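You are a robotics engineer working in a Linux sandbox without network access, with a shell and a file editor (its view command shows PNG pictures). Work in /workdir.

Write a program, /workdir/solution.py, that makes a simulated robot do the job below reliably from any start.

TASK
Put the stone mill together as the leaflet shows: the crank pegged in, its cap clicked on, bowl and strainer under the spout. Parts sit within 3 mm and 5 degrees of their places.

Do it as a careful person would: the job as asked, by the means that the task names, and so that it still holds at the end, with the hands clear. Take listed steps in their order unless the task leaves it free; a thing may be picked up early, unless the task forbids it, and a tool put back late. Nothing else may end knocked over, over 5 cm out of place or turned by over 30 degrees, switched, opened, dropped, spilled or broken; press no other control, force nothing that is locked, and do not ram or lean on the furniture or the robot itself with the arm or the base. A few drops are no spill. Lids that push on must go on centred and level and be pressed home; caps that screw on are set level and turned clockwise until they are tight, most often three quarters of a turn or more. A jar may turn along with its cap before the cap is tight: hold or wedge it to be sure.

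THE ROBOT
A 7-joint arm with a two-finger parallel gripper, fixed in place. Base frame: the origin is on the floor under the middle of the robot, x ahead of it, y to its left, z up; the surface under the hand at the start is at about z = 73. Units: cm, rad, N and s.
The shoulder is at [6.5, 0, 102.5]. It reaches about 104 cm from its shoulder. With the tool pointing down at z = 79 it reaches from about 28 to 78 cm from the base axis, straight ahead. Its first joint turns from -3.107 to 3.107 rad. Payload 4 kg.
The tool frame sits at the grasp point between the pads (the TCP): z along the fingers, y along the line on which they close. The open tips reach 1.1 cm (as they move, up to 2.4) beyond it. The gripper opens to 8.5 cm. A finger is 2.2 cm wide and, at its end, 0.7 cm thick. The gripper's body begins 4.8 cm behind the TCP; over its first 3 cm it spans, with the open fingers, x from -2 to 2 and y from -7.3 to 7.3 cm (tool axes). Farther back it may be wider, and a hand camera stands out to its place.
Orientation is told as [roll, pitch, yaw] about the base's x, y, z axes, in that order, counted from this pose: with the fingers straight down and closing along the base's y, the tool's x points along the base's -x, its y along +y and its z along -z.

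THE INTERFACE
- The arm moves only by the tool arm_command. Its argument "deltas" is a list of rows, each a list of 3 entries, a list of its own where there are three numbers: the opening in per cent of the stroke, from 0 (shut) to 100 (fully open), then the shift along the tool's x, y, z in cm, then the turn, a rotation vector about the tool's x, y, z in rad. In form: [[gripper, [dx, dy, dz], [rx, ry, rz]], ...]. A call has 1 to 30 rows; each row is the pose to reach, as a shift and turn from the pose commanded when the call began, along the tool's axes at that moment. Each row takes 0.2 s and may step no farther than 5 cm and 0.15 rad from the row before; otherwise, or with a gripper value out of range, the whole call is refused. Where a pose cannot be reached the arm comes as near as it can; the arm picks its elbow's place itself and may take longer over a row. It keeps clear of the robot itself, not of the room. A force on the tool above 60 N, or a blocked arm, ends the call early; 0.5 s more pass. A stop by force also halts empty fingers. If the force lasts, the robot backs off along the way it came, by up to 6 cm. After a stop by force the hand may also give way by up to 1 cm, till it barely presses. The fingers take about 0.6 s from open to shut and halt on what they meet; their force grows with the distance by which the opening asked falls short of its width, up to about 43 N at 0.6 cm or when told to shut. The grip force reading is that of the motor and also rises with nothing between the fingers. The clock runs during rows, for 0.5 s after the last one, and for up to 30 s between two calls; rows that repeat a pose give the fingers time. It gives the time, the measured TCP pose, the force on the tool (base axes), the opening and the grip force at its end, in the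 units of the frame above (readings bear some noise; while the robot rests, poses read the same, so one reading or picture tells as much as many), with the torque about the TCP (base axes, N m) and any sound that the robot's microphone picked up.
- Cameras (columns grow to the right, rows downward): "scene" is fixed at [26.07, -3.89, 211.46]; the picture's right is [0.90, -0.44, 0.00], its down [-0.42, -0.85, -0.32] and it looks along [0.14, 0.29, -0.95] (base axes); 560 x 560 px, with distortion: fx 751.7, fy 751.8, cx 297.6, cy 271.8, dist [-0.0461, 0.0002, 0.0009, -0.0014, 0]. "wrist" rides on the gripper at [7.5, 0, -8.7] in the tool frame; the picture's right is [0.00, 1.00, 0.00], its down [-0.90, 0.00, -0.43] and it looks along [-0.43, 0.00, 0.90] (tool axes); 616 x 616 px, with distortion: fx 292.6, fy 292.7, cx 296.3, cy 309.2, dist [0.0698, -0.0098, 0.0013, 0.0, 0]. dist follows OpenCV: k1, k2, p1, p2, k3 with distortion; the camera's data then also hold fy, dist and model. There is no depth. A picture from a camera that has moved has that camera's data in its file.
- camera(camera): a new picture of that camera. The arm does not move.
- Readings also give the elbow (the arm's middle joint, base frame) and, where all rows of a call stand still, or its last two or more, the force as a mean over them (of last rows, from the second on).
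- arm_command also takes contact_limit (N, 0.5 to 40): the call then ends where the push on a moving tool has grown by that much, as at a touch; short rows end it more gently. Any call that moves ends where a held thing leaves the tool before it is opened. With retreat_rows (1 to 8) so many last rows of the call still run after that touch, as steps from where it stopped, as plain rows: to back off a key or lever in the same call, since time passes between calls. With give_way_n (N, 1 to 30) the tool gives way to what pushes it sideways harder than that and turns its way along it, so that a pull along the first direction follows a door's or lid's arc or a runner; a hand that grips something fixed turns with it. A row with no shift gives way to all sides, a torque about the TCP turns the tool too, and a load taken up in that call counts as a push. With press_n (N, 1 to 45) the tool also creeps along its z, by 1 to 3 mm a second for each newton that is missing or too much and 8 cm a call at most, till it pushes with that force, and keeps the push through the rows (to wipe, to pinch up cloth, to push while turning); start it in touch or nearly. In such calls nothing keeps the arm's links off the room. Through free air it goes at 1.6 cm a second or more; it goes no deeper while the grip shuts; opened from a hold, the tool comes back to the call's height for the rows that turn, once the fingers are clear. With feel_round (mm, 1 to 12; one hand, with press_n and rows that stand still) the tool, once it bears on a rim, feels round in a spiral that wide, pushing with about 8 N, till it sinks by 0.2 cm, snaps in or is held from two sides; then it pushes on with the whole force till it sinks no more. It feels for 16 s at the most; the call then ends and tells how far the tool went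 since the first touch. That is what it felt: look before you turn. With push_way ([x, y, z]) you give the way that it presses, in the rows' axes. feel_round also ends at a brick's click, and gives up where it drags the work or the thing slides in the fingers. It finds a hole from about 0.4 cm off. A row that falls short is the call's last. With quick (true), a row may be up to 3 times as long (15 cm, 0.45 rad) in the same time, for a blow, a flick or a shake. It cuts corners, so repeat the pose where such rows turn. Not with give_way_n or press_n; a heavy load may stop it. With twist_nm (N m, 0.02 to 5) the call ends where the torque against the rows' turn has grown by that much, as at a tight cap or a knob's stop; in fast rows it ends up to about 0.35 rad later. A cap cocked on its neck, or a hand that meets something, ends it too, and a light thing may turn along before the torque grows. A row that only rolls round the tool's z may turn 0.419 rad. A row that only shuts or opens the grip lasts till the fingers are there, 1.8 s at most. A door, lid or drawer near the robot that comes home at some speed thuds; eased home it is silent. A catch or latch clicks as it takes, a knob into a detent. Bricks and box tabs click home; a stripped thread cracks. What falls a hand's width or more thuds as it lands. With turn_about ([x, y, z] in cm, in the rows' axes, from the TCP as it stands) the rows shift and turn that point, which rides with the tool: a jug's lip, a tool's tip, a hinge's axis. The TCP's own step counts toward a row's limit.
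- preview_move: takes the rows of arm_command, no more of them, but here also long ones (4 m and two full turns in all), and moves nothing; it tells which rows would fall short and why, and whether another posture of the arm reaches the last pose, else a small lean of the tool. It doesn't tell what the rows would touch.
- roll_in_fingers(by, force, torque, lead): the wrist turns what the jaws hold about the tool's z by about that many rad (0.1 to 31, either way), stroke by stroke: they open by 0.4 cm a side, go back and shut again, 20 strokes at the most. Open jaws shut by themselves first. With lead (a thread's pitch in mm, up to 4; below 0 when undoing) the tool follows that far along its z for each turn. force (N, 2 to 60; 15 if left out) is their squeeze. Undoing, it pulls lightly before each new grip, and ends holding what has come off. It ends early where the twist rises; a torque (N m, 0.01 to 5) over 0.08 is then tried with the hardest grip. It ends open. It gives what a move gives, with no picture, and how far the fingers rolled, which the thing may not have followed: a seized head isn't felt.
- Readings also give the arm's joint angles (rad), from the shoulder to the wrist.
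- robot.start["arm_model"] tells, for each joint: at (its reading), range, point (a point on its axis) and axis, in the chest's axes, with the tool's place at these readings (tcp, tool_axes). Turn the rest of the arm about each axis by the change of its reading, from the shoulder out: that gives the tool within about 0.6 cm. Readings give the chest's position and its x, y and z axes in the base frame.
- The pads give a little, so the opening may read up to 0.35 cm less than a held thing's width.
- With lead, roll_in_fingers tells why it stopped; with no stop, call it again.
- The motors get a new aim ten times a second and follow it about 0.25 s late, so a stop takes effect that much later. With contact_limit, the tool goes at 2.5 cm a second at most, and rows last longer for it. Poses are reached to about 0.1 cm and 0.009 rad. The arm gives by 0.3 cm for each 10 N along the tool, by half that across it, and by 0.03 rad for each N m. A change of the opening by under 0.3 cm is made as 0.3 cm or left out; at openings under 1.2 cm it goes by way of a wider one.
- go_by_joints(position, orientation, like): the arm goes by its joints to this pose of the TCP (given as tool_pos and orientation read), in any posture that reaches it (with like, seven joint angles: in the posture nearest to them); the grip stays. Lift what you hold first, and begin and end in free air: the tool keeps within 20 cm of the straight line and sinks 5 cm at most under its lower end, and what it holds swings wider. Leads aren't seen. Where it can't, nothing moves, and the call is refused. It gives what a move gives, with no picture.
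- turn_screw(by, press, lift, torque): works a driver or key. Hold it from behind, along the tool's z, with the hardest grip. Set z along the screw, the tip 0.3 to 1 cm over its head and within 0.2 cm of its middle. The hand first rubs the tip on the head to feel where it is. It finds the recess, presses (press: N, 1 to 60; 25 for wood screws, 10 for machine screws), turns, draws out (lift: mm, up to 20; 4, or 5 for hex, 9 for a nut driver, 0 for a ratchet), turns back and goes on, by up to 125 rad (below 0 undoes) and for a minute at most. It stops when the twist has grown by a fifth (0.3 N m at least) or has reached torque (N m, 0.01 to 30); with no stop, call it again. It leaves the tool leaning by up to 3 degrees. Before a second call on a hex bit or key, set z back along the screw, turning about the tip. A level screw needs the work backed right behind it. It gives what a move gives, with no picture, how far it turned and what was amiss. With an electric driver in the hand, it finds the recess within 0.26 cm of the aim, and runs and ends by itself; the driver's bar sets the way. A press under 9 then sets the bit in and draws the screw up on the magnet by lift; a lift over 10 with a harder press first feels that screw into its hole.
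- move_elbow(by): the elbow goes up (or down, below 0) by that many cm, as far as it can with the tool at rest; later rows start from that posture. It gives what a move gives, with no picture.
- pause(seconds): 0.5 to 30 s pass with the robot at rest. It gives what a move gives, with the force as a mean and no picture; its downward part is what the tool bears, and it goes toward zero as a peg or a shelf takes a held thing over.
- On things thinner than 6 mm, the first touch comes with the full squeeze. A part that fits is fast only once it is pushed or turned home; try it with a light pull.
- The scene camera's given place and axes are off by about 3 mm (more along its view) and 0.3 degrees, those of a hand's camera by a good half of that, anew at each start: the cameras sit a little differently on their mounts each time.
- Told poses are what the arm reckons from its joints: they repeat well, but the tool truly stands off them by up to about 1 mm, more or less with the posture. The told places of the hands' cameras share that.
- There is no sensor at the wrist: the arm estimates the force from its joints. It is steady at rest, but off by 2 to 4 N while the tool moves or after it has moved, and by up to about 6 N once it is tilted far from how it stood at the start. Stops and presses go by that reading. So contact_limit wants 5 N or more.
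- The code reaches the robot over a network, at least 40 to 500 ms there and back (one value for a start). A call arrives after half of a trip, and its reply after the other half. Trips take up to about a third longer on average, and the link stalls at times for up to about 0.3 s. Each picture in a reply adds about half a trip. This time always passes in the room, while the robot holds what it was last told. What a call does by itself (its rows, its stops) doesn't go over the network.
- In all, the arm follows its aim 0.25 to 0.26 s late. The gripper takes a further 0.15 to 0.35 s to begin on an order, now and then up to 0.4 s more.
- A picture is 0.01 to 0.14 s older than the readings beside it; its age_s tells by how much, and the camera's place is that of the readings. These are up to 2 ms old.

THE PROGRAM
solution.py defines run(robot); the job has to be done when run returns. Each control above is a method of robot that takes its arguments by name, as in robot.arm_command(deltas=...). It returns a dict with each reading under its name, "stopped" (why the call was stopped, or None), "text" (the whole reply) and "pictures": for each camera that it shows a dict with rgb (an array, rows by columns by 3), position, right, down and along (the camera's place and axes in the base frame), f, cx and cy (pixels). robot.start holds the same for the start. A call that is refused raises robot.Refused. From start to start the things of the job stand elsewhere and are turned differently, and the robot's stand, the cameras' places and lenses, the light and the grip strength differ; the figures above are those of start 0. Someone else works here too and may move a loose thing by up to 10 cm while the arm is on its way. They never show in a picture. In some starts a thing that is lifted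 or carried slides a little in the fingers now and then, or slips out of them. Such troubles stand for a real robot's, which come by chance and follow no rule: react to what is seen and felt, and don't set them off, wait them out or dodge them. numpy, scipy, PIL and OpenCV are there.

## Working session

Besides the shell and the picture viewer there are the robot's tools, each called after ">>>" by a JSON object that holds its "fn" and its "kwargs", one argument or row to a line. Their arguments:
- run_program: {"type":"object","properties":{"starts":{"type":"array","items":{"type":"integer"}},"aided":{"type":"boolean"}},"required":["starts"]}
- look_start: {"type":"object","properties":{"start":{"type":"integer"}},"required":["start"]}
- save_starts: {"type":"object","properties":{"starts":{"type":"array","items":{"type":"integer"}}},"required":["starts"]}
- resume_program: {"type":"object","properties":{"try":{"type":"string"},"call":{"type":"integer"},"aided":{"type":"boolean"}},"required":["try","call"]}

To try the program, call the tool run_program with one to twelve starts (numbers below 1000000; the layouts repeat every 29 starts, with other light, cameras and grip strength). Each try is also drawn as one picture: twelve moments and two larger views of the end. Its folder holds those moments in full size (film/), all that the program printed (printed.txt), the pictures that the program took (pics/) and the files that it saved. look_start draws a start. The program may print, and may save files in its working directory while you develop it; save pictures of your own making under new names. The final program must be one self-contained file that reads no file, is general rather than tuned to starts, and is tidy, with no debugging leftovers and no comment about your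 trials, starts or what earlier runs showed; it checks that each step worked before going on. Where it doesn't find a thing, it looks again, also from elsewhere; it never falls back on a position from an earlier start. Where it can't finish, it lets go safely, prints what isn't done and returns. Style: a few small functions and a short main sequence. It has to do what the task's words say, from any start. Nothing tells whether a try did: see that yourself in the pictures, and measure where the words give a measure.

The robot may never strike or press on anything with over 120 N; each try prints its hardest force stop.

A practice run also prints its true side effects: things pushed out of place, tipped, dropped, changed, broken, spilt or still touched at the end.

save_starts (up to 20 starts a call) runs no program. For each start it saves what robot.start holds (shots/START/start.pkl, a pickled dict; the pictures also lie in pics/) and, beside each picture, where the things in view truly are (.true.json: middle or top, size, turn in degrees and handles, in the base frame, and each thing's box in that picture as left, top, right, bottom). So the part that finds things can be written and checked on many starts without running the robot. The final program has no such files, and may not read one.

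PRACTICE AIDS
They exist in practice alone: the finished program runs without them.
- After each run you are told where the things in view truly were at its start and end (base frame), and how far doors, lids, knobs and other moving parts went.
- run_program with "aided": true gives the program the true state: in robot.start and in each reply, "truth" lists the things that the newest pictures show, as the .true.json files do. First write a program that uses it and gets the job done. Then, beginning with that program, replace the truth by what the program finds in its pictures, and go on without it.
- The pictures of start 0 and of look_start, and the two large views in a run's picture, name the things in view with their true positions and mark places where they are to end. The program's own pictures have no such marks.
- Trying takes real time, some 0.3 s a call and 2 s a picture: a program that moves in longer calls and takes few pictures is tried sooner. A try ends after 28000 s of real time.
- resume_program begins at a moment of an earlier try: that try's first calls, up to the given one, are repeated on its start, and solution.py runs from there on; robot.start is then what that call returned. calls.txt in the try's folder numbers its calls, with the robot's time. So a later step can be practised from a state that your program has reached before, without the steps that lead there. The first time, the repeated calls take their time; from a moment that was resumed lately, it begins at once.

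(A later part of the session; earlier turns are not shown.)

```bash
cd /workdir && cat src/a_geometry.py src/b_things.py
```

```text
"""Puts the stone mill together in the order of its leaflet. Units: cm, rad, N."""
import re
from collections import namedtuple
from contextlib import suppress
from functools import cached_property, lru_cache

import cv2
import numpy as np
from scipy import ndimage
from scipy.spatial import KDTree
from scipy.spatial.transform import Rotation

X, Y, UP = np.eye(3)
TABLE = 73.0


# ---------------------------------------------------------------- geometry

def unit(v):
    return v / (np.linalg.norm(v, axis=-1, keepdims=True) + 1e-12)


def spin(vector):
    return Rotation.from_rotvec(vector).as_matrix()


def turn_of(matrix):
    return Rotation.from_matrix(matrix).as_rotvec()


def heading(angle):
    return np.array([np.cos(angle), np.sin(angle), 0.0])


def wrap(angle):
    return (angle + np.pi) % (2 * np.pi) - np.pi


def around(count):
    return np.arange(count) * 2 * np.pi / count


def spread(points, count):
    """So many of the points, each as far as can be from those before it."""
    chosen = [points[KDTree(points).query(points.mean(0))[1]]]
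    while len(chosen) < count:
        chosen.append(points[KDTree(chosen).query(points)[0].argmax()])
    return np.array(chosen)


class Pose:
    """A frame. pose(points) maps points out of it, a * b chains, pose + v shifts."""

    def __init__(self, p=(0, 0, 0), R=np.eye(3)):
        self.p, self.R = np.array(p, float), np.array(R, float)

    def __call__(self, points):
        return np.asarray(points, float) @ self.R.T + self.p

    def __mul__(self, other):
        return Pose(self(other.p), self.R @ other.R)

    def __add__(self, shift):
        return Pose(self.p + shift, self.R)

    def inv(self):
        return Pose(-self.R.T @ self.p, self.R.T)

    def nudged(self, step):
        return Pose(self.p + step[:3], spin(step[3:]) @ self.R)

    def turned(self, vector, about):
        return Pose(about + spin(vector) @ (self.p - about), spin(vector) @ self.R)

    @property
    def yaw(self):
        return np.arctan2(self.R[1, 0], self.R[0, 0])

    @property
    def tilt(self):
        return np.arccos(np.clip(self.R[2, 2], -1, 1))


def upright(p, yaw=0.0):
    return Pose(p, spin(UP * yaw))


def hand(p, yaw, lean=0.0):
    """Tool pose, fingers down, with the camera side toward yaw and the tips leaning to it."""
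    return Pose(p, spin(UP * yaw) @ np.diag([1.0, -1, -1]) @ spin(Y * lean))


FACETS = np.array([heading(a) * np.cos(e) + UP * np.sin(e) for a in around(16)
                   for e in np.radians([-55, -27, 0, 27, 55])] + [UP, -UP])


class Solid:
    """A convex piece: its corner points, and planes that enclose them."""

    def __init__(self, points, colour=None):
        self.points, self.colour = np.array(points, float), colour
        self.bounds = (self.points @ FACETS.T).max(0)
        self.middle = (self.points.max(0) + self.points.min(0)) / 2
        self.radius = np.linalg.norm(self.points - self.middle, axis=1).max()

    def stretch(self, start, rays, margin=0.0):
        """Where each line start + t * ray enters and leaves the solid, swollen by the margin."""
        slope = rays @ FACETS.T + 1e-9
        meet = (self.bounds + margin - start @ FACETS.T) / slope
        return np.where(slope < 0, meet, -np.inf).max(-1), np.where(slope > 0, meet, np.inf).min(-1)

    def hides(self, eye, points, margin):
        """Which points lie behind the solid as seen from the eye."""
        rays = points - eye
        hidden = np.linalg.norm(np.cross(unit(rays), self.middle - eye), axis=1) < self.radius + margin
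        if hidden.any():
            enter, leave = self.stretch(eye, rays[hidden], margin)
            hidden[hidden] = enter.clip(0) < leave.clip(None, 1)
        return hidden

    def filling(self, spacing):
        """A lattice of points that fills the solid."""
        axes = [np.linspace(a, b, int((b - a) / spacing) + 2) for a, b in zip(self.points.min(0), self.points.max(0))]
        points = np.stack(np.meshgrid(*axes), -1).reshape(-1, 3)
        return points[(points @ FACETS.T - self.bounds).max(1) < 0.01]


def ring(radius, z, x=0.0, y=0.0, count=64):
    a = around(count)
    return np.c_[x + radius * np.cos(a), y + radius * np.sin(a), np.full(count, z)]


def lathe(colour, *profile):
    return Solid(np.vstack([ring(r, z) for r, z in profile]), colour)


def pit(radius, z, x=0.0):
    """The dark mouth of a hole in a top face, or in the bottom face if z is 0."""
    return Solid(np.vstack([ring(radius, z + out if z else -out, x) for out in (0.03, 0.04)]), "dark")


def slab(colour, x0, x1, half, z0, z1, corner=0.15, bevel=0.1):
    levels = ((z0, bevel), (z0 + bevel, 0), (z1 - bevel, 0), (z1, bevel))
    return Solid(np.vstack([ring(corner - cut, z, x, y, 12) for z, cut in levels
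                            for x in (x0 + corner, x1 - corner)
                            for y in (corner - half, half - corner)]), colour)


# ---------------------------------------------------------------- the things

Shape = namedtuple("Shape", "solids marks", defaults=[()])

# Each thing stands on z = 0 of its frame. Marks are the rims of holes and steps.
SHAPES = {
    "bed": Shape([slab("wood", -9.5, 20.5, 8.8, 0, 2, 1, 0.15),
                  lathe("grey", (8.08, 7.8), (8.38, 8.1), (8.38, 11.1), (8.08, 11.4)),
                  lathe("grey", (4.98, 11), (4.98, 11.8)),
                  slab("grey", 7, 11.6, 1.73, 9, 11.4, 0.3, 0.2)],
                 [ring(4.98, 11.8), ring(1.05, 11.8), ring(2.5, 2, 14.7),
                  slab(None, -9.45, 20.45, 8.75, 1.95, 1.95, 1, 0).points]),
    "block": Shape([slab("wood", -9, 9, 2.5, 0, 2.4, 0.4), pit(1.2, 2.4, 6.4)], [ring(0.45, 2.4, -2.8)]),
    "bush": Shape([lathe("bronze", (0.9, 0), (1, 0.1), (1, 2.1), (0.9, 2.2))],
                  [ring(0.6, 0), ring(0.6, 2.2)]),
    "pin": Shape([lathe("steel", (0.4, 0), (0.5, 0.1), (0.5, 4.3), (0.4, 4.4)),
                  lathe("grey", (0.4, -0.01), (0.4, 0)), lathe("grey", (0.4, 4.4), (0.4, 4.41))]),
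    "stone": Shape([lathe("grey", (4.85, 0), (5, 0.15), (5, 5.2), (4.8, 5.4)),
                    pit(1.2, 5.4, 2.7), pit(0.44, 5.4, -3.55), pit(1.2, 0, 2.7), pit(1.1, 0)],
                   [np.array([[-4.9, y, z] for y in (-1.03, 1.03) for z in (2.1, 4.15)])]),
    "crank": Shape([slab("pale", -4.4, 1.77, 1.3, 0, 1.9, 0.25, 0.12),
                    slab("pale", 1.4, 4.4, 0.96, 0, 1.9)],
                   [ring(0.72, 1.9, -3), ring(0.5, 1.9, 3.17)]),
    "peg": Shape([lathe("red", (0.3, 0), (0.38, 0.08), (0.38, 3.08)),
                  lathe("red", (0.79, 3.08), (0.79, 4.1), (0.62, 4.28))]),
    "spindle": Shape([lathe("pale", (0.5, 0), (0.6, 0.1), (0.6, 1.8)),
                      lathe("pale", (1, 1.8), (1, 2.25)),
                      lathe("pale", (0.6, 2.25), (0.6, 8), (0.5, 8.1))]),
    "grip": Shape([lathe("red", (1.12, 0), (1.3, 0.18), (1.3, 4.82), (1.12, 5))],
                  [ring(0.79, 0), ring(0.79, 5)]),
    "cap": Shape([lathe("pale", (1.09, 0), (1.09, 1.28), (0.88, 1.5))], [ring(0.65, 0)]),
    "hopper": Shape([lathe("pale", (1.08, 0), (1.08, 1.2)),
                     lathe("pale", (1.48, 1.2), (2.69, 3.6), (2.69, 4.6))], [ring(2.4, 4.6)]),
    "bowl": Shape([lathe("blue", (2.3, 0), (3.95, 2.2), (4.35, 4.2))]),
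    "strainer": Shape([lathe("grey", (1.8, 0), (3.5, 2), (3.5, 2.1)),
                       lathe("grey", (4.56, 2.05), (4.56, 2.19)),
                       slab("pale", 4.35, 7.55, 0.8, 2.07, 2.95)], [ring(3.6, 2.19)]),
}
ROUND = ("bush", "pin", "peg", "spindle", "grip", "cap", "hopper", "bowl")
DISHES = ("bowl", "strainer")
REVERSIBLE = ("bush", "pin", "grip", "crank")

# The ways a thing can rest on a flat top, as turns in degrees about its x and y.
RESTS = {"stone": [(0, 0), (180, 0)], "crank": [(0, 0), (90, 0), (0, -90)],
         "bush": [(0, 0), (0, 90)], "pin": [(0, 0), (0, 90)], "grip": [(0, 0), (0, 90)],
         "peg": [(0, 0), (0, 82), (0, 180)], "spindle": [(0, 0), (0, 94)],
         "cap": [(0, 0), (0, 90), (0, 180)], "hopper": [(0, 0), (0, 25), (0, 66), (0, 88), (0, 180)],
         "bowl": [(0, 0), (0, 180)], "strainer": [(0, 0), (0, 20), (0, 173)]}
HOMES = {"pin": Pose([-7, 0, 0.4]), "spindle": Pose([1.4, 0, 0.6])}

Part = namedtuple("Part", "name parent place depth width tips waist way", defaults=[None, -UP])

# In the leaflet's order. place: in the parent's frame. depth: how far the part goes in, along way.
# width: between the fingers. tips: how high over the part's foot they end. waist: where to hold it to turn it over.
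PARTS = [
    Part("bush", "bed", Pose([0, 0, 10.4]), 1.4, 2.0, 1.55, 1.25),
    Part("pin", "bush", Pose(), 2.2, 1.0, 2.6, 2.4),
    Part("stone", "bed", Pose([0, 0, 11.8]), 3.0, 7.2, 3.2),
    Part("crank", "stone", Pose([-6.72, 0, 2.18]), 2.7, 2.6, 0.35, 0.95, X),
    Part("peg", "stone", Pose([-3.55, 0, 2.32]), 3.1, 1.58, 3.25, 3.6),
    Part("spindle", "crank", Pose([-3, 0, 0.1]), 1.8, 1.2, 4.4, 4.6),
    Part("grip", "spindle", Pose([0, 0, 2.25]), 5.85, 2.6, 2.4, 2.5),
    Part("cap", "spindle", Pose([0, 0, 7.3]), 0.8, 2.18, 0.35, 1.1),
    Part("hopper", "stone", Pose([2.7, 0, 4.2]), 1.2, 5.38, 2.9, 4.1),
    Part("bowl", "bed", Pose([14.7, 0, 1.55]), 0.5, 0.4, 2.4),
    Part("strainer", "bowl", Pose([0, 0, 2.2]), 2.1, 1.6, 1.7),
]
PARENTS = {part.name: part.parent for part in PARTS}


@lru_cache(None)
def corners(name):
    return np.vstack([solid.points for solid in SHAPES[name].solids])


def middle(name):
    return (corners(name).max(0) + corners(name).min(0)) / 2


@lru_cache(None)
def resting_poses(name):
    """The thing in each way that it can rest on z = 0, with its middle over the origin."""
    poses = [Pose(R=spin(np.radians([*rest, 0]))) for rest in RESTS.get(name, [(0, 0)])]
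    return [pose + -np.r_[pose(middle(name))[:2], pose(corners(name))[:, 2].min()] for pose in poses]


def directions(name, rest, count):
    """The turns about the vertical that make a difference to a thing that rests so."""
    return around(1 if name in ROUND and abs(rest.R[2, 2]) > 0.999 else count)


def equivalents(name, pose, flips=False):
    """The poses in which a thing fills the same space as in this one."""
    poses = [pose, pose * Pose().turned(np.pi * X, middle(name))][:1 + (flips and name in REVERSIBLE)]
    if name not in ROUND:
        return poses
    return [each * upright([0, 0, 0], np.arctan2(each.R[2, 1], each.R[2, 0]) + yaw)
            for each in poses for yaw in around(24)]


def tip_reach(width):
    """How far the finger tips stand beyond the TCP at this opening."""
    return 2.4 - 1.3 * (width / 8.5) ** 2


@lru_cache(None)
def gripper(width):
    """Solids in the tool frame: the two pads, the linkage, the body and the camera."""
    tip = tip_reach(width)
    face = np.vstack([ring(0.49, 0, x, tip - 0.49, 16)[:, :2] for x in (-0.61, 0.61)]
                     + [[[-1.1, tip - 3.75], [1.1, tip - 3.75]]])
    pads = [Solid([[x, side * (width / 2 + y), z] for x, z in face for y in (0, 0.66)])
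            for side in (-1, 1)]
    knuckle = [(0.5, 1.9), (0.85, 1.9), (3.1, 4.9), (3.1, 5.6), (0.5, 5.6)]
    links = [Solid([[x, side * (width / 2 + y), tip - back] for x in (-1.35, 1.35)
                    for y, back in knuckle]) for side in (-1, 1)]
    links += [Solid([[x, side * y, z] for x in (-2, 2) for y, z in
                     ((width / 2 + 0.3, tip - 4), (width / 2 + 3.1, tip - 5), (6.3, -7), (0.6, -7))])
              for side in (-1, 1)]
    return pads + links + [slab(None, -2, 2, 4, -8, -4.8),
                           lathe(None, (4.4, -36), (4.4, -8.5)),
                           slab(None, 4, 10.2, 2, -14, -8.3), slab(None, 4, 8.2, 4.8, -18, -14.5)]


@lru_cache(None)
def gripper_points(width):
    """Points all over the gripper: those of the pads, of the linkage and body, and of the wrist and camera."""
    solids = gripper(width)
    return [np.vstack([np.vstack([spread(solid.points, 12), solid.filling(spacing)]) for solid in group])
            for group, spacing in ((solids[:2], 0.8), (solids[2:7], 1.3), (solids[7:], 2.0))]
```

```bash
cd /workdir && cat src/c_vision.py
```

```text
# ---------------------------------------------------------------- measuring in pictures

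# Each material's stretch, and its width, in the plane of log(R/G) and log(B/G) counted from the table's green.
COLOURS = {"table": ((0, -0.04), (0, 0.04), 0.045), "grey": ((0.15, 0.27), (0.22, 0.18), 0.04),
           "blue": ((0.03, 0.42), (-0.25, 0.65), 0.09), "pale": ((0.28, -0.03), (0.45, -0.27), 0.045),
           "wood": ((0.44, 0.03), (0.62, -0.28), 0.04), "bronze": ((0.42, -0.42), (0.5, -1.1), 0.1),
           "red": ((0.62, 0.16), (0.95, -0.05), 0.1)}


class View:
    """A picture of the wrist camera, with the tool's pose and opening as it was taken."""

    def __init__(self, picture, tool, mount, width):
        self.rgb = picture["rgb"].astype(np.float32)
        self.tool, self.eye = tool, tool * mount
        self.focal = np.array([picture["f"], picture["fy"]])
        self.centre = np.array([picture["cx"], picture["cy"]])
        self.dist = np.array(picture["dist"], float)
        self.blinds = [(solid, tool) for solid in gripper(round(width, 1))[:7]]

    @cached_property
    def chances(self):
        """For each material, a picture of the chance that a pixel shows it."""
        light = np.log(cv2.GaussianBlur(self.rgb, (0, 0), 0.7) + 6)
        tint = light[..., ::2] - light[..., 1:2]
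        green = (tint[..., 0] < -0.02) & (tint[..., 1] < -0.12) & (light[..., 1] > 3.5)
        tint -= np.median(tint[green], 0) if green.mean() > 0.01 else (-0.13, -0.28)
        likely = {}
        for name, (start, end, width) in COLOURS.items():
            off, along = tint - np.float32(start), np.float32(end) - np.float32(start)
            off -= (off @ along / (along @ along)).clip(0, 1)[..., None] * along
            likely[name] = (1 + (off ** 2).sum(2) / (6 * width ** 2)) ** -4
        total = sum(likely.values()) + 0.01
        chances = {name: value / total for name, value in likely.items()}
        bright = light.mean(2)
        darker = cv2.resize(cv2.medianBlur((bright[::4, ::4] * 40).astype(np.uint8), 25), bright.shape) / 40 - bright
        chances["dark"] = np.float32((darker - 0.3) / 0.4).clip(0, 1)
        patches = ndimage.label(chances["red"] > 0.5)[0]
        chances["card"] = np.float32((patches > 0) & (np.bincount(patches.ravel())[patches] > 10000))
        if chances["card"].any():
            duller = np.average(light[..., 0], weights=chances["card"]) - light[..., 0]
            chances["red"] *= 1 - chances["card"] * (1.6 - 4 * duller).clip(0, 1)
        chances["steel"] = chances["grey"]
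        return chances

    def flat(self, points):
        local = (points - self.eye.p) @ self.eye.R
        return local[..., :2] / np.maximum(local[..., 2:], 0.1)

    def project(self, points):
        x, y = np.moveaxis(self.flat(points), -1, 0)
        k1, k2, p1, p2 = self.dist[:4]
        r = np.minimum(x * x + y * y, 4)
        gain = 1 + k1 * r + k2 * r * r
        return np.stack([x * gain + 2 * p1 * x * y + p2 * (r + 2 * x * x),
                         y * gain + p1 * (r + 2 * y * y) + 2 * p2 * x * y], -1) * self.focal + self.centre

    def sees(self, points, others=()):
        """Which points are in the picture, and behind neither the gripper nor the others."""
        pixels = self.project(points)
        seen = ((pixels > 4) & (pixels < len(self.rgb) - 5)).all(1)
        for solid, pose in self.blinds + list(others):
            back = pose.inv()
            seen &= ~solid.hides(back(self.eye.p), back(points), 0.02)
        return seen


def sample(image, pixels):
    pixels = pixels.astype(np.float32)
    return cv2.remap(image, pixels[..., 0], pixels[..., 1], cv2.INTER_CUBIC, borderMode=cv2.BORDER_REPLICATE)


def lookup(image, pixels):
    """The image at these pixels, and whether they lie in it."""
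    index = np.rint(pixels).astype(int)
    kept = index.clip(0, len(image) - 1)
    return image[kept[..., 1], kept[..., 0]], (kept == index).all(-1)


def contour(points, flat):
    """Evenly spaced points round the outline of convex points that project to flat, and its outward normals."""
    order = cv2.convexHull(flat.astype(np.float32), returnPoints=False)[:, 0]
    order = np.r_[order, order[0]]
    run = np.r_[0, np.cumsum(np.linalg.norm(np.diff(flat[order], axis=0), axis=1))] + 1e-9
    at = np.linspace(0, run[-1], int(np.clip(run[-1] / 1.5, 16, 300)), endpoint=False)
    before, here, after = (np.column_stack([np.interp((at + d) % run[-1], run, c) for c in np.c_[points, flat][order].T])
                           for d in (-1, 0, 1))
    along = unit((after - before)[:, 3:])
    return here[:, :3], np.c_[along[:, 1], -along[:, 0]]


def outline(view, shape, pose, others=()):
    """The points of a thing's edges that the view shows, their normals and the colour within them."""
    found, eye = [], pose.inv()(view.eye.p)
    for piece in list(shape.solids) + list(shape.marks):
        solid = isinstance(piece, Solid)
        points = piece.points if solid else piece
        points, normals = contour(points, view.flat(pose(points)) * view.focal)
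        nearer = points + 0.15 * unit(eye - points)
        keep = view.sees(pose(nearer), others)
        for own in shape.solids:
            if own is not piece:
                keep &= ~own.hides(eye, nearer, 0.0)
                if solid and own.colour == piece.colour:
                    keep &= ~own.hides(eye, points + 3 * unit(points - eye), 0.03)
        found.append((points[keep], normals[keep], np.full(keep.sum(), piece.colour if solid else None, object)))
    return [np.concatenate(column) for column in zip(*found)]


def nearest_edges(view, pixels, normals, colours, reach):
    """Offset along each normal to the likeliest edge, best one where the colour ends, and that edge's strength."""
    steps = np.arange(-reach - 1.5, reach + 1.6, 0.5)
    lines = pixels[:, None] + steps[:, None] * normals[:, None]
    strips = ndimage.gaussian_filter1d(sample(view.rgb, lines), 1.5, axis=0)
    own = np.zeros(lines.shape[:2])
    for colour in set(colours) - {None}:
        own[colours == colour] = sample(view.chances[colour], lines[colours == colour])
    ending = -7.5 * ndimage.gaussian_filter1d(own, 3, axis=1, order=1, mode="nearest")
    slope = 2 * ndimage.gaussian_filter1d(strips, 1.2, axis=1, order=1)
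    grey = slope.mean(2, keepdims=True)
    edge = np.sqrt(grey[..., 0] ** 2 + 4 * ((slope - grey) ** 2).sum(2))
    if reach > 8:
        edge = 10 * ending.clip(0)
    peaks = edge * (edge == ndimage.maximum_filter1d(edge, 3, axis=1))
    peaks[:, :2] = peaks[:, -2:] = 0
    appeal = np.sqrt(peaks) * (1 + 2 * ending.clip(-0.25, 1)) * np.exp(-0.5 * (steps / reach) ** 2)
    best = appeal.argmax(1).clip(1, len(steps) - 2)
    rows = np.arange(len(best))
    a, b, c = (edge[rows, best + d] for d in (-1, 0, 1))
    return steps[best] + 0.25 * np.clip((a - c) / (a - 2 * b + c - 1e-6), -1, 1), peaks[rows, best]


def fit(views, shape, pose, slack, others=(), reaches=(8, 5, 3, 2, 2)):
    """Lays a thing's outline onto the pictures' edges.

    The rows of slack are the shifts and turns that the pose is likely to be off by.
    Returns the pose and the share of the outline that has an edge under it.
    """
    slack = np.diag(slack) if np.ndim(slack) == 1 else np.array(slack)
    amounts = np.zeros(len(slack))
    for reach in reaches:
        now, rows = pose.nudged(amounts @ slack), []
        for view in views:
            points, normals, colours = outline(view, shape, now, others)
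            if len(points) >= 8:
                pixels = view.project(now(points))
                moves = [((view.project(now.nudged(s * 1e-3)(points)) - pixels) * normals).sum(1) * 1e3
                         for s in slack]
                rows.append(np.column_stack(moves + list(nearest_edges(view, pixels, normals, colours, reach))))
        if not rows:
            return pose, 0.0
        rows = np.vstack(rows)
        moves, offsets, trust = rows[:, :-2], rows[:, -2], np.minimum(rows[:, -1] / 6, 1) ** 2
        step = np.zeros(len(slack))
        for scale in reach / np.arange(1, 5):
            weighted = moves.T * trust / (1 + ((offsets - moves @ step) / scale) ** 2) ** 2 / 4
            step = np.linalg.solve(weighted @ moves + np.eye(len(slack)), weighted @ offsets - amounts)
        amounts += step
    return pose.nudged(amounts @ slack), float(np.mean((trust > 0.3) & (abs(offsets - moves @ step) < 1)))


def calibrate(pictures, mount, width):
    """The wrist camera's true place on the tool, from where it shows the open finger pads."""
    views = [View(picture, Pose(), mount, width) for picture in pictures]
    for view in views:
        view.blinds = [(Solid([[x, side * (width / 2 + y), z] for x in (-wide, wide) for y in (near, 2) for z in span]),
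                        Pose()) for side in (-1, 1)
                       for wide, near, span in ((1.2, 0.6, (0.1, -3)), (1.3, -0.1, (-2.4, -4)))]
    pose, _ = fit(views, Shape(gripper(width)[:2]), Pose(), [0.3, 0.3, 0.4, 0.003, 0.003, 0.003])
    return pose.inv() * mount
```

```bash
cd /workdir && cat src/d_arm.py src/e_bench.py
```

```text
# ---------------------------------------------------------------- the arm

SHOULDER = np.array([6.0, 0.0, 102.5])
UPPER_ARM, FOREARM, HAND = 42.08, 31.43, 31.0
LONGEST_SPAN = 72.9
TOOL_AT_ZERO = np.diag([-1.0, 1, -1])
OPEN = 8.5


class Trouble(Exception):
    """A step did not go as it should."""


class Failure(Exception):
    """The job cannot be finished."""


def span_to(tool):
    return np.linalg.norm(tool(-HAND * UP) - SHOULDER)


def posture(tool):
    """Joint angles that reach this pose with the elbow up, or None."""
    wrist, span = tool(-HAND * UP) - SHOULDER, span_to(tool)
    if not 26 < span < LONGEST_SPAN:
        return None
    base = np.arctan2(wrist[1], wrist[0])
    elbow = np.arccos((span ** 2 - UPPER_ARM ** 2 - FOREARM ** 2) / (2 * UPPER_ARM * FOREARM))
    lift = np.arccos(wrist[2] / span) - np.arctan2(FOREARM * np.sin(elbow), UPPER_ARM + FOREARM * np.cos(elbow))
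    R = (spin(UP * base) @ spin(Y * (lift + elbow))).T @ tool.R
    roll, bend, twist = np.arctan2(R[1, 2], R[0, 2]), np.arccos(R[2, 2]), np.arctan2(R[2, 1], R[2, 0])
    if bend > 1.95 or abs(roll) > 2.0 or abs(twist) > 2.85:
        return None
    return [base, lift, 0.0, elbow, -roll, bend, twist]


def within_reach(tool):
    """The same TCP, with the wrist leaned toward the shoulder as far as that needs."""
    across = unit(np.cross(tool.p - SHOULDER, UP))
    for _ in range(200):
        if span_to(tool) < LONGEST_SPAN:
            break
        tool = tool.turned(across * 0.004, tool.p)
    return tool


def to_polar(tool):
    """Radius, azimuth, height, lean (two numbers) and twist of the tool about the arm's base."""
    x, y, _ = tool.p - SHOULDER
    azimuth = np.arctan2(y, x)
    R = spin(-UP * azimuth) @ tool.R
    lean = unit(np.cross(-UP, R[:, 2])) * np.arccos(np.clip(-R[2, 2], -1, 1))
    return np.array([np.hypot(x, y), azimuth, tool.p[2], lean[0], lean[1], Pose(R=spin(-lean) @ R).yaw])


def from_polar(radius, azimuth, z, lean_x, lean_y, twist):
    R = spin(UP * azimuth) @ spin([lean_x, lean_y, 0]) @ hand([0, 0, 0], twist).R
    return Pose(SHOULDER * X + radius * heading(azimuth) + UP * z, R)


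def between(start, goal, stride):
    """Poses on the straight way from start to goal, the goal included."""
    step = np.r_[goal.p - start.p, turn_of(goal.R @ start.R.T)]
    count = int(max(np.linalg.norm(step[:3]) / stride, np.linalg.norm(step[3:]) / 0.11)) + 1
    return [start.nudged(step * k / count) for k in range(1, count + 1)]


def eye_of(picture):
    axes = np.array([picture["right"], picture["down"], picture["along"]]).T
    return Pose(picture["position"], spin(turn_of(axes)))


class Arm:
    """Moves the tool to poses in the base frame. held is the pose of the part in the fingers, if there is one."""

    def __init__(self, robot):
        self.robot, self.opening, self.held = robot, OPEN, None
        self.note(robot.start)
        self.mount = self.told_mount = self.pose.inv() * eye_of(robot.start["pictures"]["wrist"])

    def note(self, reply):
        self.pose = Pose(reply["tool_pos"], Rotation.from_euler("xyz", reply["orientation"]).as_matrix() @ TOOL_AT_ZERO)
        self.width, self.reply = reply["grip_width"], reply
        if self.held and "left the tool" in str(reply["stopped"]):
            self.held = None
            raise Trouble("it slipped out of the fingers")

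    def send(self, poses, **options):
        rows = [[float(self.opening / OPEN * 100), step.p.tolist(), turn_of(step.R).tolist()]
                for step in (self.pose.inv() * pose for pose in poses)]
        self.note(self.robot.arm_command(deltas=rows, **options))

    def follow(self, poses, **options):
        """Runs through the poses and tells whether the arm got to the last one."""
        while poses:
            rows = between(self.pose, poses[0], 4.5) + poses[1:]
            rows, poses = rows[:29], rows[29:]
            self.send(rows + rows[-1:], **options)
            if self.reply["stopped"] or np.linalg.norm(self.pose.p - rows[-1].p) > 1.5:
                return False
        return True

    def line(self, goal, stride=2.0, **options):
        return self.follow(between(self.pose, goal, stride), **options)

    def press(self, way, force, seconds, **options):
        self.send([self.pose] * int(5 * seconds), press_n=force, push_way=(way @ self.pose.R).tolist(), **options)

    def swing(self, goal):
        """Goes to a pose in free air by the joints, with the elbow up."""
        angles = Rotation.from_matrix(goal.R @ TOOL_AT_ZERO).as_euler("xyz")
        self.note(self.robot.go_by_joints(position=goal.p.tolist(), orientation=angles.tolist(),
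                                          like=[float(a) for a in posture(goal)]))

    def grip(self, opening):
        self.opening = min(opening, OPEN)
        if opening:
            self.held = None
        self.send([self.pose] * 2)

    def picture(self):
        picture = self.robot.camera(camera="wrist")["pictures"]["wrist"]
        self.pose = eye_of(picture) * self.told_mount.inv()
        return picture

    def look(self):
        return View(self.picture(), self.pose, self.mount, self.width)


# ---------------------------------------------------------------- what stands where

CELL, CORNER, CELLS = 0.25, np.array([-50.0, -80.0]), 720
MARGINS = (0.25, 0.75, 2.0)
LEDGE_HEIGHT, LEDGE_WIDTH = TABLE + 33, 8.0


def map_at(grid, points):
    cells = ((points[..., :2] - CORNER) / CELL).astype(int).clip(0, CELLS - 1)
    return grid[cells[..., 0], cells[..., 1]]


class Relief:
    """A height map of things, and copies in which they are widened by each of the MARGINS."""

    def __init__(self, ground, solids):
        self.heights = ground.copy()
        for solid, pose in solids:
            cells = ((pose(solid.points)[:, :2] - CORNER) / CELL).astype(int).clip(0, CELLS - 1)
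            (i0, j0), (i1, j1) = cells.min(0), cells.max(0) + 1
            feet = np.dstack([*((np.mgrid[i0:i1, j0:j1] + 0.5) * CELL + CORNER[:, None, None]),
                              np.zeros((i1 - i0, j1 - j0))])
            enter, leave = solid.stretch(pose.inv()(feet), pose.R[2])
            patch = self.heights[i0:i1, j0:j1]
            np.maximum(patch, np.where(enter < leave, leave, TABLE), out=patch)
        self.widened = [cv2.dilate(self.heights, cv2.getStructuringElement(
            cv2.MORPH_ELLIPSE, (int(2 * margin / CELL) + 1,) * 2)) for margin in MARGINS]

    def sunk(self, points, margin):
        """How deep the deepest of these points is in the widened things."""
        return (map_at(self.widened[MARGINS.index(margin)], points) - points[..., 2]).max(-1)


class Bench:
    """The table and the poses of the things, as last seen. seats: the bed's pose, and each mounted part's on its parent."""

    def __init__(self):
        self.poses, self.seats, self.clicked = {}, {}, False
        self.table, self.half_length, self.azimuth = Pose(), np.inf, 0.0
        self.ground = np.full((CELLS, CELLS), TABLE, np.float32)

    def solids(self, without=None):
        return [(solid, pose) for name, pose in self.poses.items() if name != without
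                for solid in SHAPES[name].solids]

    def relief(self, without=None):
        return Relief(self.ground, self.solids(without))

    def inboard(self, points):
        """How far points are from the table's ends, where walls and ledges may be."""
        return self.half_length - abs(self.table.inv()(points)[..., 1])

    def depth(self, points):
        """How far points are from the table's front edge and ends."""
        return np.minimum(self.inboard(points), self.table.inv()(points)[..., 0])

    def fouls_wall(self, points):
        return (self.inboard(points) < np.where(points[..., 2] > LEDGE_HEIGHT, LEDGE_WIDTH, 1.5)).any()

    def place_of(self, part):
        place = self.poses[part.parent] * part.place
        return upright(place.p, self.poses["bed"].yaw) if part.name == "strainer" else place

    def settle(self, part):
        """Notes a part as mounted. It lies no deeper than its place, whatever it seems to."""
        parent = self.poses[part.parent]
        seat = parent.inv() * self.poses[part.name]
        self.seats[part.name] = seat + part.way * -max(0, (seat.p - part.place.p) @ part.way)
        self.poses[part.name] = parent * self.seats[part.name]

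    def move(self, name, pose):
        """Notes a thing's new pose; what is mounted on it goes along."""
        for part in PARTS:
            if part.parent == name and part.name in self.seats:
                self.move(part.name, pose * self.poses[name].inv() * self.poses[part.name])
        self.poses[name] = Pose(pose.p, spin(turn_of(pose.R)))


def table_grid(spacing, centre=SHOULDER, radius=105):
    steps = np.arange(-radius, radius, spacing)
    offsets = np.stack(np.meshgrid(steps, steps), -1).reshape(-1, 2)
    offsets = offsets[np.linalg.norm(offsets, axis=1) < radius]
    return np.c_[centre[:2] + offsets, np.full(len(offsets), TABLE)]


def find_table(views):
    """A frame in the middle of the table's front edge, x pointing across it, and half the length seen."""
    grid, green = table_grid(0.7), False
    for view in views:
        chance, shown = lookup(cv2.erode(view.chances["table"], np.ones((5, 5))), view.project(grid))
        green = green | (shown & (chance > 0.7))
    points = grid[green]
    points = points[KDTree(points).query_ball_point(points, 3, return_length=True) > 20]
    yaw = max(around(720), key=lambda a: ((points - SHOULDER) @ heading(a)).min())
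    local = upright([0, 0, 0], -yaw)(points)
    low, high = local.min(0), local.max(0)
    return upright([0, 0, 0], yaw) * Pose([low[0], (low[1] + high[1]) / 2, TABLE]), (high[1] - low[1]) / 2


def map_clutter(bench, views):
    """A height map of whatever else hides the table. It is taken to rise steeply from its near side."""
    cells = np.mgrid[0:160, -200:200].transpose(1, 2, 0) / 2
    points = bench.table(np.dstack([cells, np.zeros(cells.shape[:2])]))
    free = hidden = card = False
    for view in views:
        known = np.zeros(view.rgb.shape[:2], np.uint8)
        for solid, pose in bench.solids() + view.blinds:
            cv2.fillConvexPoly(known, cv2.convexHull(view.project(pose(solid.points)).astype(np.int32)), 1)
        pixels, known = view.project(points), cv2.dilate(known, np.ones((9, 9)))
        flat, shown = lookup(view.chances["table"] + view.chances["card"], pixels)
        free |= shown & (flat > 0.7)
        card |= shown & (lookup(view.chances["card"], pixels)[0] > 0.5)
        hidden |= shown & (lookup(known, pixels)[0] == 0)
    hidden = ndimage.binary_opening(hidden & ~ndimage.binary_opening(free, iterations=2), iterations=3)
    heights = np.zeros(hidden.shape, np.float32)
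    for row in range(1, len(heights)):
        heights[row] = hidden[row] * (ndimage.maximum_filter1d(heights[row - 1], 3) + 1).clip(2, 28)
    cells = np.mgrid[0:CELLS, 0:CELLS].transpose(1, 2, 0) * CELL + CORNER
    index = (bench.table.inv()(np.dstack([cells, np.zeros((CELLS, CELLS))]))[..., :2] * 2 + [0, 200]).T
    return TABLE + ndimage.map_coordinates(np.maximum(heights, np.float32(0.1) * card), index, order=0).T


# ---------------------------------------------------------------- finding things

FOUND, LIKELY, CERTAIN = 0.3, 0.6, 0.85
SAMPLES = 24

Match = namedtuple("Match", "pose score")


@lru_cache(None)
def insides(solid):
    """Points all through a solid, clear of its surface."""
    shrink = max(0.7, 1 - 2 / solid.radius)
    return solid.middle + shrink * (spread(solid.filling(solid.radius / 7), 2 * SAMPLES) - solid.middle)


@lru_cache(None)
def probes(name, rest):
    """For each colour of a resting thing: points that show it from above, and points just beside those."""
    solids, found = SHAPES[name].solids, []
    sky = rest.inv()(UP * 1e4)
    for colour in dict.fromkeys(solid.colour for solid in solids):
        inner, outer = [], []
        for solid in (s for s in solids if s.colour == colour):
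            rim, normals = contour(solid.points, rest(solid.points)[:, :2] * 20)
            outer.append(rim + normals @ rest.R[:2] * (0.5 + 0.05 * solid.radius))
            inner.append(insides(solid))
        inner, outer = np.vstack(inner), np.vstack(outer)
        for solid in solids:
            if solid.colour == colour:
                outer = outer[~solid.hides(sky, outer - 30 * rest.R[2], 0.3)]
            else:
                inner = inner[~solid.hides(sky, inner, 0.0)]
        if len(inner):
            found.append((colour, rest(spread(inner, SAMPLES)), rest(spread(outer, SAMPLES))))
    return found


def unclaimed(view, colour, others):
    """Where the view shows this material outside of the things already known."""
    chance = view.chances[colour].copy()
    for solid, pose in others:
        if solid.colour == colour:
            pixels = view.project(pose(solid.points)).astype(np.int32)
            cv2.fillConvexPoly(chance, cv2.convexHull(pixels), 0)
    return chance


def share(view, chance, points):
    """The mean chance over each row of points; less if few of them are in the picture."""
    values, shown = lookup(chance, view.project(points))
    return (values * shown).sum(-1) / np.maximum(shown.sum(-1), 0.6 * shown.shape[-1])


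def guesses(views, name, rest, spots, others):
    """The poses in which a thing's colours agree best with the pictures, each with the views that show it best."""
    size = np.ptp(corners(name), axis=0).max()
    turns = [upright([0, 0, 0], yaw) for yaw in directions(name, rest, 36 if size > 12.5 else 16)]
    maps = [{colour: unclaimed(view, colour, others) for colour, _, _ in probes(name, rest)} for view in views]
    turned = [(colour, np.array([turn(inner) for turn in turns]), np.array([turn(outer) for turn in turns]))
              for colour, inner, outer in probes(name, rest)]

    def contrast(which, spots, count):
        return np.array([sum(share(view, chance[colour], spots[:, None] + inner[which, :count])
                             - share(view, chance[colour], spots[:, None] + outer[which, :count])
                             for colour, inner, outer in turned) for view, chance in zip(views, maps)])

    def agreed(scores):
        return np.sort(scores, 0)[-2:].mean(0)

    hearts = spots[:, None] + rest(middle(name)) + ring(size / 12, 0, count=5)
    spots = spots[agreed([share(view, sum(chance.values()), hearts) for view, chance in zip(views, maps)]) > 0.2]
    which, spots = np.repeat(np.arange(len(turns)), len(spots)), np.tile(spots, (len(turns), 1))
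    for count, keep in ((6, 3000), (SAMPLES, 200)):
        scores = contrast(which, spots, count)
        best = np.argsort(-agreed(scores))[:keep]
        which, spots, scores = which[best], spots[best], scores[:, best]
    kept = []
    for index, spot, score in zip(which, spots, scores.T):
        pose = turns[index] * rest + spot
        if len(kept) < 4 and all(apart(name, pose, other) > 1 + size / 8 for other, _ in kept):
            kept.append((pose, [views[v] for v in np.argsort(-score)[:3]]))
    return kept


def apart(name, a, b):
    """How far two poses of a thing differ at its ends."""
    ends = corners(name)[::7] * (UP if name in ROUND else 1)
    return np.linalg.norm(a(ends) - b(ends), axis=1).max()


def colour_match(views, name, pose, others):
    """How well a thing's colours fill its outline and end there, from 0 to 1."""
    shape, within, beyond = SHAPES[name], {}, []
    known = others + [(solid, pose) for solid in shape.solids]
    for view in views:
        points, normals, colours = outline(view, shape, pose, others)
        for solid in (s for s in shape.solids if s.colour != "steel"):
            inner = pose(insides(solid))
            inner = inner[view.sees(inner, others + [(s, pose) for s in shape.solids if s.colour != solid.colour])]
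            within.setdefault(solid, []).extend(lookup(view.chances[solid.colour], view.project(inner))[0])
        for colour in set(colours) - {None, "steel"}:
            pixels, outward = view.project(pose(points))[colours == colour], normals[colours == colour]
            within.setdefault("rim", []).extend(lookup(view.chances[colour], pixels - 2 * outward)[0])
            beyond.extend(lookup(unclaimed(view, colour, known), pixels + 3 * outward)[0])
    shares = [np.log(np.mean(values) + 0.02) for values in within.values() if len(values) > 8]
    return float(np.clip(1.3 * np.exp(np.mean(shares)) - np.mean(beyond), 0, 1)) if shares and beyond else 0.0


def loose_slack(name, pose, shift, lift, tilt, yaw):
    """Slack for a thing that rests somewhere: it may be off, tilted or turned about its middle."""
    arm = pose.p - pose(middle(name))
    return ([np.r_[move, 0, 0, 0] for move in (shift * X, shift * Y, lift * UP)]
            + [np.r_[np.cross(turn, arm), turn] for turn in (tilt * X, tilt * Y, yaw * UP)])


def judge(views, name, pose, others, slack, reaches=(8, 5, 3, 2, 2)):
    """Fits a thing near this pose. Returns the pose and how well edges and colour agree, from 0 to 1."""
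    pose, support = fit(views, SHAPES[name], pose, slack, others, reaches)
    return Match(pose, support * colour_match(views, name, pose, others))


def best_of(matches):
    return max(matches, key=lambda match: match.score, default=Match(None, 0.0))


def lookalikes(name, pose):
    """The pose, and another that is easily taken for it."""
    if name == "crank":
        return [pose, pose * Pose().turned(np.pi * UP, middle(name))]
    if name == "hopper" and 0.05 < pose.tilt < 0.6:
        return [pose, pose.turned(np.cross(pose.R[:, 2], UP), pose(4.3 * UP))]
    return [pose]


def refit(bench, views, name, pose, shift):
    """Fits a loose thing that is within about this shift of the pose."""
    tilt = 0.06 if name == "hopper" else 0.1 / np.ptp(corners(name), axis=0).max()
    return best_of(judge(views, name, each, bench.solids(without=name), loose_slack(name, each, shift, 0.12, tilt, 0.15),
                         (4 + 6 * shift, 3 + 3 * shift, 4, 2, 2)) for each in lookalikes(name, pose))


def detect(bench, views, name, near=SHOULDER, radius=105):
    """The likeliest pose of a loose thing in these views."""
    size, best = np.ptp(corners(name), axis=0), Match(None, 0.0)
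    if name in HOMES:
        best = refit(bench, views, name, bench.poses["block"] * HOMES[name], 0.1)
    if name == "bed" and name in bench.poses:
        best = refit(bench, views, name, bench.poses[name], 0.3)
    if best.score > (FOUND + LIKELY) / 2:
        return best
    spacing = np.clip(np.sort(size)[1] / 6, 0.3, 2)
    spots = table_grid(spacing, near, radius)
    spots = spots[(bench.depth(spots) > 0) & (map_at(bench.ground, spots) < TABLE + 3)]
    spots[:, 2] = map_at(bench.relief(without=name).heights, spots) if size.max() < 9 else TABLE
    for rest in resting_poses(name):
        if best.score > LIKELY:
            spots = spots[np.linalg.norm(spots - best.pose.p, axis=1) < size.max()]
        found = best_of(refit(bench, shown, name, pose, spacing)
                        for pose, shown in guesses(views, name, rest, spots, bench.solids(without=name)))
        best = found if found.score > best.score + 0.03 else best
        if best.score > CERTAIN:
            break
    return best
```

```bash
cd /workdir && cat src/f_plan.py
```

```text
# ---------------------------------------------------------------- planning grasps and ways

LEANS = np.radians([0, 10, -10, 20, -20, 30, -30])
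BOWL_SLOPE = 0.16
CLEARANCE = 2.5
DRAGGING = 2.0

# pose: the part's, turned to suit. grasp: the tool in the part's frame. target: where to set it down, or None to mount it.
Plan = namedtuple("Plan", "cost pose grasp width target", defaults=[None] * 4)
NO_PLAN = Plan(np.inf)


def cheapest(plans):
    return min(plans, key=lambda plan: plan.cost, default=NO_PLAN)


def pinch(point, yaw, lean, width):
    """The tool pose that has the ends of the pads at this point."""
    return hand(point, yaw, lean) * Pose(UP * (0.5 - tip_reach(width)))


def mounting_grasps(part):
    """Ways to hold a part so that it can go into its place."""
    def at(x, y, yaw, lean):
        return pinch([x, y, part.tips + 0.5 + 0.61 * abs(np.sin(lean))], yaw, lean, part.width)

    if part.name == "stone":
        return [at(-1.37, 0, side * np.pi / 2, 0) for side in (-1, 1)]
    if part.name == "bowl":
        return [at(0, 4 * side, 0, lean).turned(-side * BOWL_SLOPE * X, np.array([0, 4 * side, 3.2]))
                for side in (-1, 1) for lean in LEANS]
    x = {"crank": -2.2, "strainer": 6.0}.get(part.name, 0)
    return [at(x, 0, yaw, lean) for yaw in (0, np.pi)[:1 + (part.name not in ROUND)] for lean in LEANS]


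def turning_grasps(part):
    """Ways to hold a part by its waist from any side, each with the width between the fingers."""
    waist = UP * part.waist
    sides = [(0, part.width), (np.pi / 2, 1.9)][:1 + (part.name == "crank")]
    return [(pinch(waist, yaw, lean, width).turned(roll * X, waist), width)
            for roll, width in sides for yaw in (0, np.pi) for lean in around(48)]


def opening_for(width):
    return min(OPEN, max(width + 1.6, 2.4))


def effort(bench, relief, tool, width, rise):
    """How awkward it is to have the tool here on a part this wide; endless if it cannot be."""
    joints = tool.R[2, 2] < -0.35 and abs(tool.R[2, 1]) < 0.3 and posture(tool + UP * rise) and posture(tool)
    if not joints:
        return np.inf
    pads, links, rest = map(tool, gripper_points(round(opening_for(width), 1)))
    pads = np.vstack([pads, tool(gripper_points(round(width, 1))[0])])
    if (max(relief.sunk(pads, 0.25) + 0.05, relief.sunk(links, 0.25) + 0.3, relief.sunk(rest, 0.75) + 0.5) > 0
            or bench.fouls_wall(rest) or bench.fouls_wall(rest + UP * 10)):
        return np.inf
    crowding = sum(np.clip(relief.sunk(points, margin) + room, 0, 1)
                   for points, margin, room in ((pads, 0.75, 0.1), (links, 0.75, 1), (links, 2.0, 0), (rest, 2.0, 2)))
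    span, wrist_radius = span_to(tool + UP * rise), np.hypot(*(tool(-HAND * UP) - SHOULDER)[:2])
    strain = 0.1 * joints[6] ** 2 + 0.3 * joints[4] ** 2 + 0.3 * max(0, span - 70) + 0.3 * max(0, 26 - wrist_radius)
    return crowding + strain + 1.5 * (np.pi - tool.tilt)


def overload(tool):
    """The cost of holding the stone with the tool here. Far out, the shoulder cannot bear it."""
    return 0.4 * max(0, to_polar(tool)[0] - 64) ** 2


def best_stone_place(bench, relief, part, grasp):
    """The stone may go on turned, to spare the shoulder, if it can then be turned home."""
    plans = []
    for sense in (1, -1):
        for angle in around(24)[:13]:
            pose = bench.place_of(part) * upright([0, 0, 0], sense * angle)
            if effort(bench, relief, pose * grasp, part.width, 0) == np.inf:
                break
            cost = effort(bench, relief, pose * grasp, part.width, part.depth + 1) + overload(pose * grasp)
            plans.append(Plan(cost + angle + (angle > 0), pose))
    return cheapest(plans)


def best_place(bench, relief, part, grasp):
    """The easiest turn of a part in its place for this grasp."""
    if part.name == "stone":
        return best_stone_place(bench, relief, part, grasp)
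    rise = part.depth + 1 if part.way[2] else 0
    return cheapest(Plan(effort(bench, relief, pose * grasp, part.width, rise), pose)
                    for pose in equivalents(part.name, bench.place_of(part)))


def plan_mounting(bench, relief, part):
    """The grasp that serves best both where the part lies and where it goes."""
    best, poses = NO_PLAN, equivalents(part.name, bench.poses[part.name], flips=True)
    for grasp in mounting_grasps(part):
        taking = cheapest(Plan(effort(bench, relief, pose * grasp, part.width, 1), pose, grasp, part.width)
                          for pose in poses)
        if taking.cost < best.cost:
            blind = grasp.R[0, 0] * {"crank": -1, "strainer": 1}.get(part.name, 0) > 0
            cost = taking.cost + 3 * blind + best_place(bench, relief, part, grasp).cost
            best = cheapest([best, taking._replace(cost=cost)])
    return best


def ways_to_lift(bench, relief, part, pose):
    """The easiest form of each turning grasp, drawn up where the pads would meet the table."""
    plans, poses = [], equivalents(part.name, pose, flips=True)
    for grasp, width in turning_grasps(part):
        options = []
        for each in poses:
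            tool = each * grasp
            if tool.R[2, 2] < -0.35 and abs(tool.R[2, 1]) < 0.3:
                pads = tool(gripper_points(round(width, 1))[0])
                lift = max(0, relief.sunk(pads, 0.25) + 0.12)
                if pads[:, 2].min() + lift < each(UP * part.waist)[2] - 0.25:
                    tool += UP * lift
                    options.append(Plan(effort(bench, relief, tool, width, 3), each, each.inv() * tool, width))
        plans.append(cheapest(options))
    return [plan for plan in plans if plan.cost < np.inf]


def free_spots(bench, relief, near):
    """A few open places on the table that the arm reaches well."""
    spots = table_grid(1.0, radius=68)
    room = np.minimum(map_at(ndimage.distance_transform_edt(relief.heights < TABLE + 0.05) * CELL, spots),
                      bench.depth(spots) - 3)
    appeal = (room.clip(None, 11) - 0.03 * np.linalg.norm(spots - near, axis=1)
              - 0.3 * (abs(np.hypot(*(spots - SHOULDER)[:, :2].T) - 52) - 8).clip(0))
    chosen = []
    for _ in range(3):
        chosen.append(spots[appeal.argmax()])
        appeal[np.linalg.norm(spots - chosen[-1], axis=1) < 10] = -np.inf
    return chosen


def ways_down(bench, relief, plans, rests, spots):
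    """The plans with each target at which their grasp can set the part down, easiest first."""
    targets = [(upright(spot, yaw) * rest, 0.5 * rank) for rank, spot in enumerate(spots)
               for rest in rests for yaw in around(16)]
    found = [cheapest(plan._replace(target=target, cost=plan.cost + extra
                                    + effort(bench, relief, target * plan.grasp + UP * 0.1, plan.width, 3))
                      for plan in plans) for target, extra in targets]
    return sorted((plan for plan in found if plan.cost < np.inf), key=lambda plan: plan.cost)


def plan_righting(bench, relief, part):
    """A move that stands the part up in an open place, or else one after which that can be done."""
    pose, rests = bench.poses[part.name], resting_poses(part.name)
    spots, plans = free_spots(bench, relief, pose.p), ways_to_lift(bench, relief, part, pose)
    direct = cheapest(ways_down(bench, relief, plans, rests[:1], spots))
    if direct.cost < np.inf:
        return direct
    for plan in ways_down(bench, relief, plans, rests[1:], spots):
        if ways_down(bench, relief, ways_to_lift(bench, relief, part, plan.target), rests[:1], spots[:1]):
            return plan
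    return NO_PLAN


def slides(relief, start):
    """The straight shifts toward the robot along which the stone meets nothing."""
    shifts = []
    for bearing in to_polar(start)[1] + np.radians(range(-75, 76, 15)):
        track = -heading(bearing) * np.arange(1.5, 17, 1.5)[:, None]
        clear = relief.sunk(ring(5, TABLE + 0.05, *start.p[:2]) + track[:, None], 0.75) < 0
        shifts += list(track[np.logical_and.accumulate(clear)])
    return shifts


def plan_dragging(bench, relief, part):
    """The open fingers hook behind the stone to draw it nearer, in two moves if need be. target is the shift."""
    def outlook(pose):
        lifting = min(effort(bench, relief, pose * grasp, part.width, 1) + overload(pose * grasp)
                      for grasp in mounting_grasps(part))
        return min([lifting] + [DRAGGING + 1 + overload(pose + 0.8 * shift) for shift in slides(relief, pose)])

    stone, best = bench.poses["stone"], NO_PLAN
    for cost, shift in sorted(((outlook(stone + shift) + 0.05 * np.linalg.norm(shift), shift)
                               for shift in slides(relief, stone)), key=lambda pair: pair[0]):
        for lean in np.radians(range(0, 50, 5)) if DRAGGING + cost < best.cost else ():
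            behind = upright(stone.p, np.arctan2(-shift[1], -shift[0]))
            tool = behind * hand([5.3, 0, 5.3], 0, lean) * Pose([1.1, 0, 2 - tip_reach(5)])
            hooking = np.mean([effort(bench, relief, tool + shift * k, 3.4, 2) for k in (0, 0.5, 1)])
            best = cheapest([best, Plan(DRAGGING + cost + hooking, stone, stone.inv() * tool, 3.4, shift)])
    return best


def route(bench, relief, start, goal, points, stride):
    """Poses that take the tool round the base to the goal, with these points of its frame clear of everything."""
    a, b = to_polar(start), to_polar(goal)
    change = abs(b - a)
    count = int(max(np.hypot(change[0], change[1] * max(a[0], b[0])) / 2.2, (change[1] + change[3:].sum()) / 0.1)) + 2
    even, options = np.linspace(0, 1, count), []
    for turning, dip in ((even, 0), (even ** 3, 0), (1 - (1 - even) ** 3, 0), (even, 8), (even, 16)):
        track = a + (b - a) * np.c_[even, even, even, turning, turning, turning]
        track[:, 0] -= dip * np.sin(np.pi * even)
        lifts = [relief.sunk(from_polar(*place)(points), 2.0) + CLEARANCE for place in track]
        floor = ndimage.maximum_filter1d(track[:, 2] + np.clip(lifts, 0, None), 3)
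        track[:, 2] = np.minimum(np.maximum.accumulate(floor), np.maximum.accumulate(floor[::-1])[::-1])
        poses = [within_reach(from_polar(*place)) for place in track]
        faults = sum(bench.fouls_wall(pose(points)) + (not posture(pose)) for pose in poses)
        options.append((20 * faults + 0.3 * track[:, 2].max() + 0.1 * dip + 0.5 * (turning is not even), poses))
    poses = [start] + min(options, key=lambda option: option[0])[1] + [goal]
    return [within_reach(pose) for pair in zip(poses, poses[1:]) for pose in between(*pair, stride)]
```

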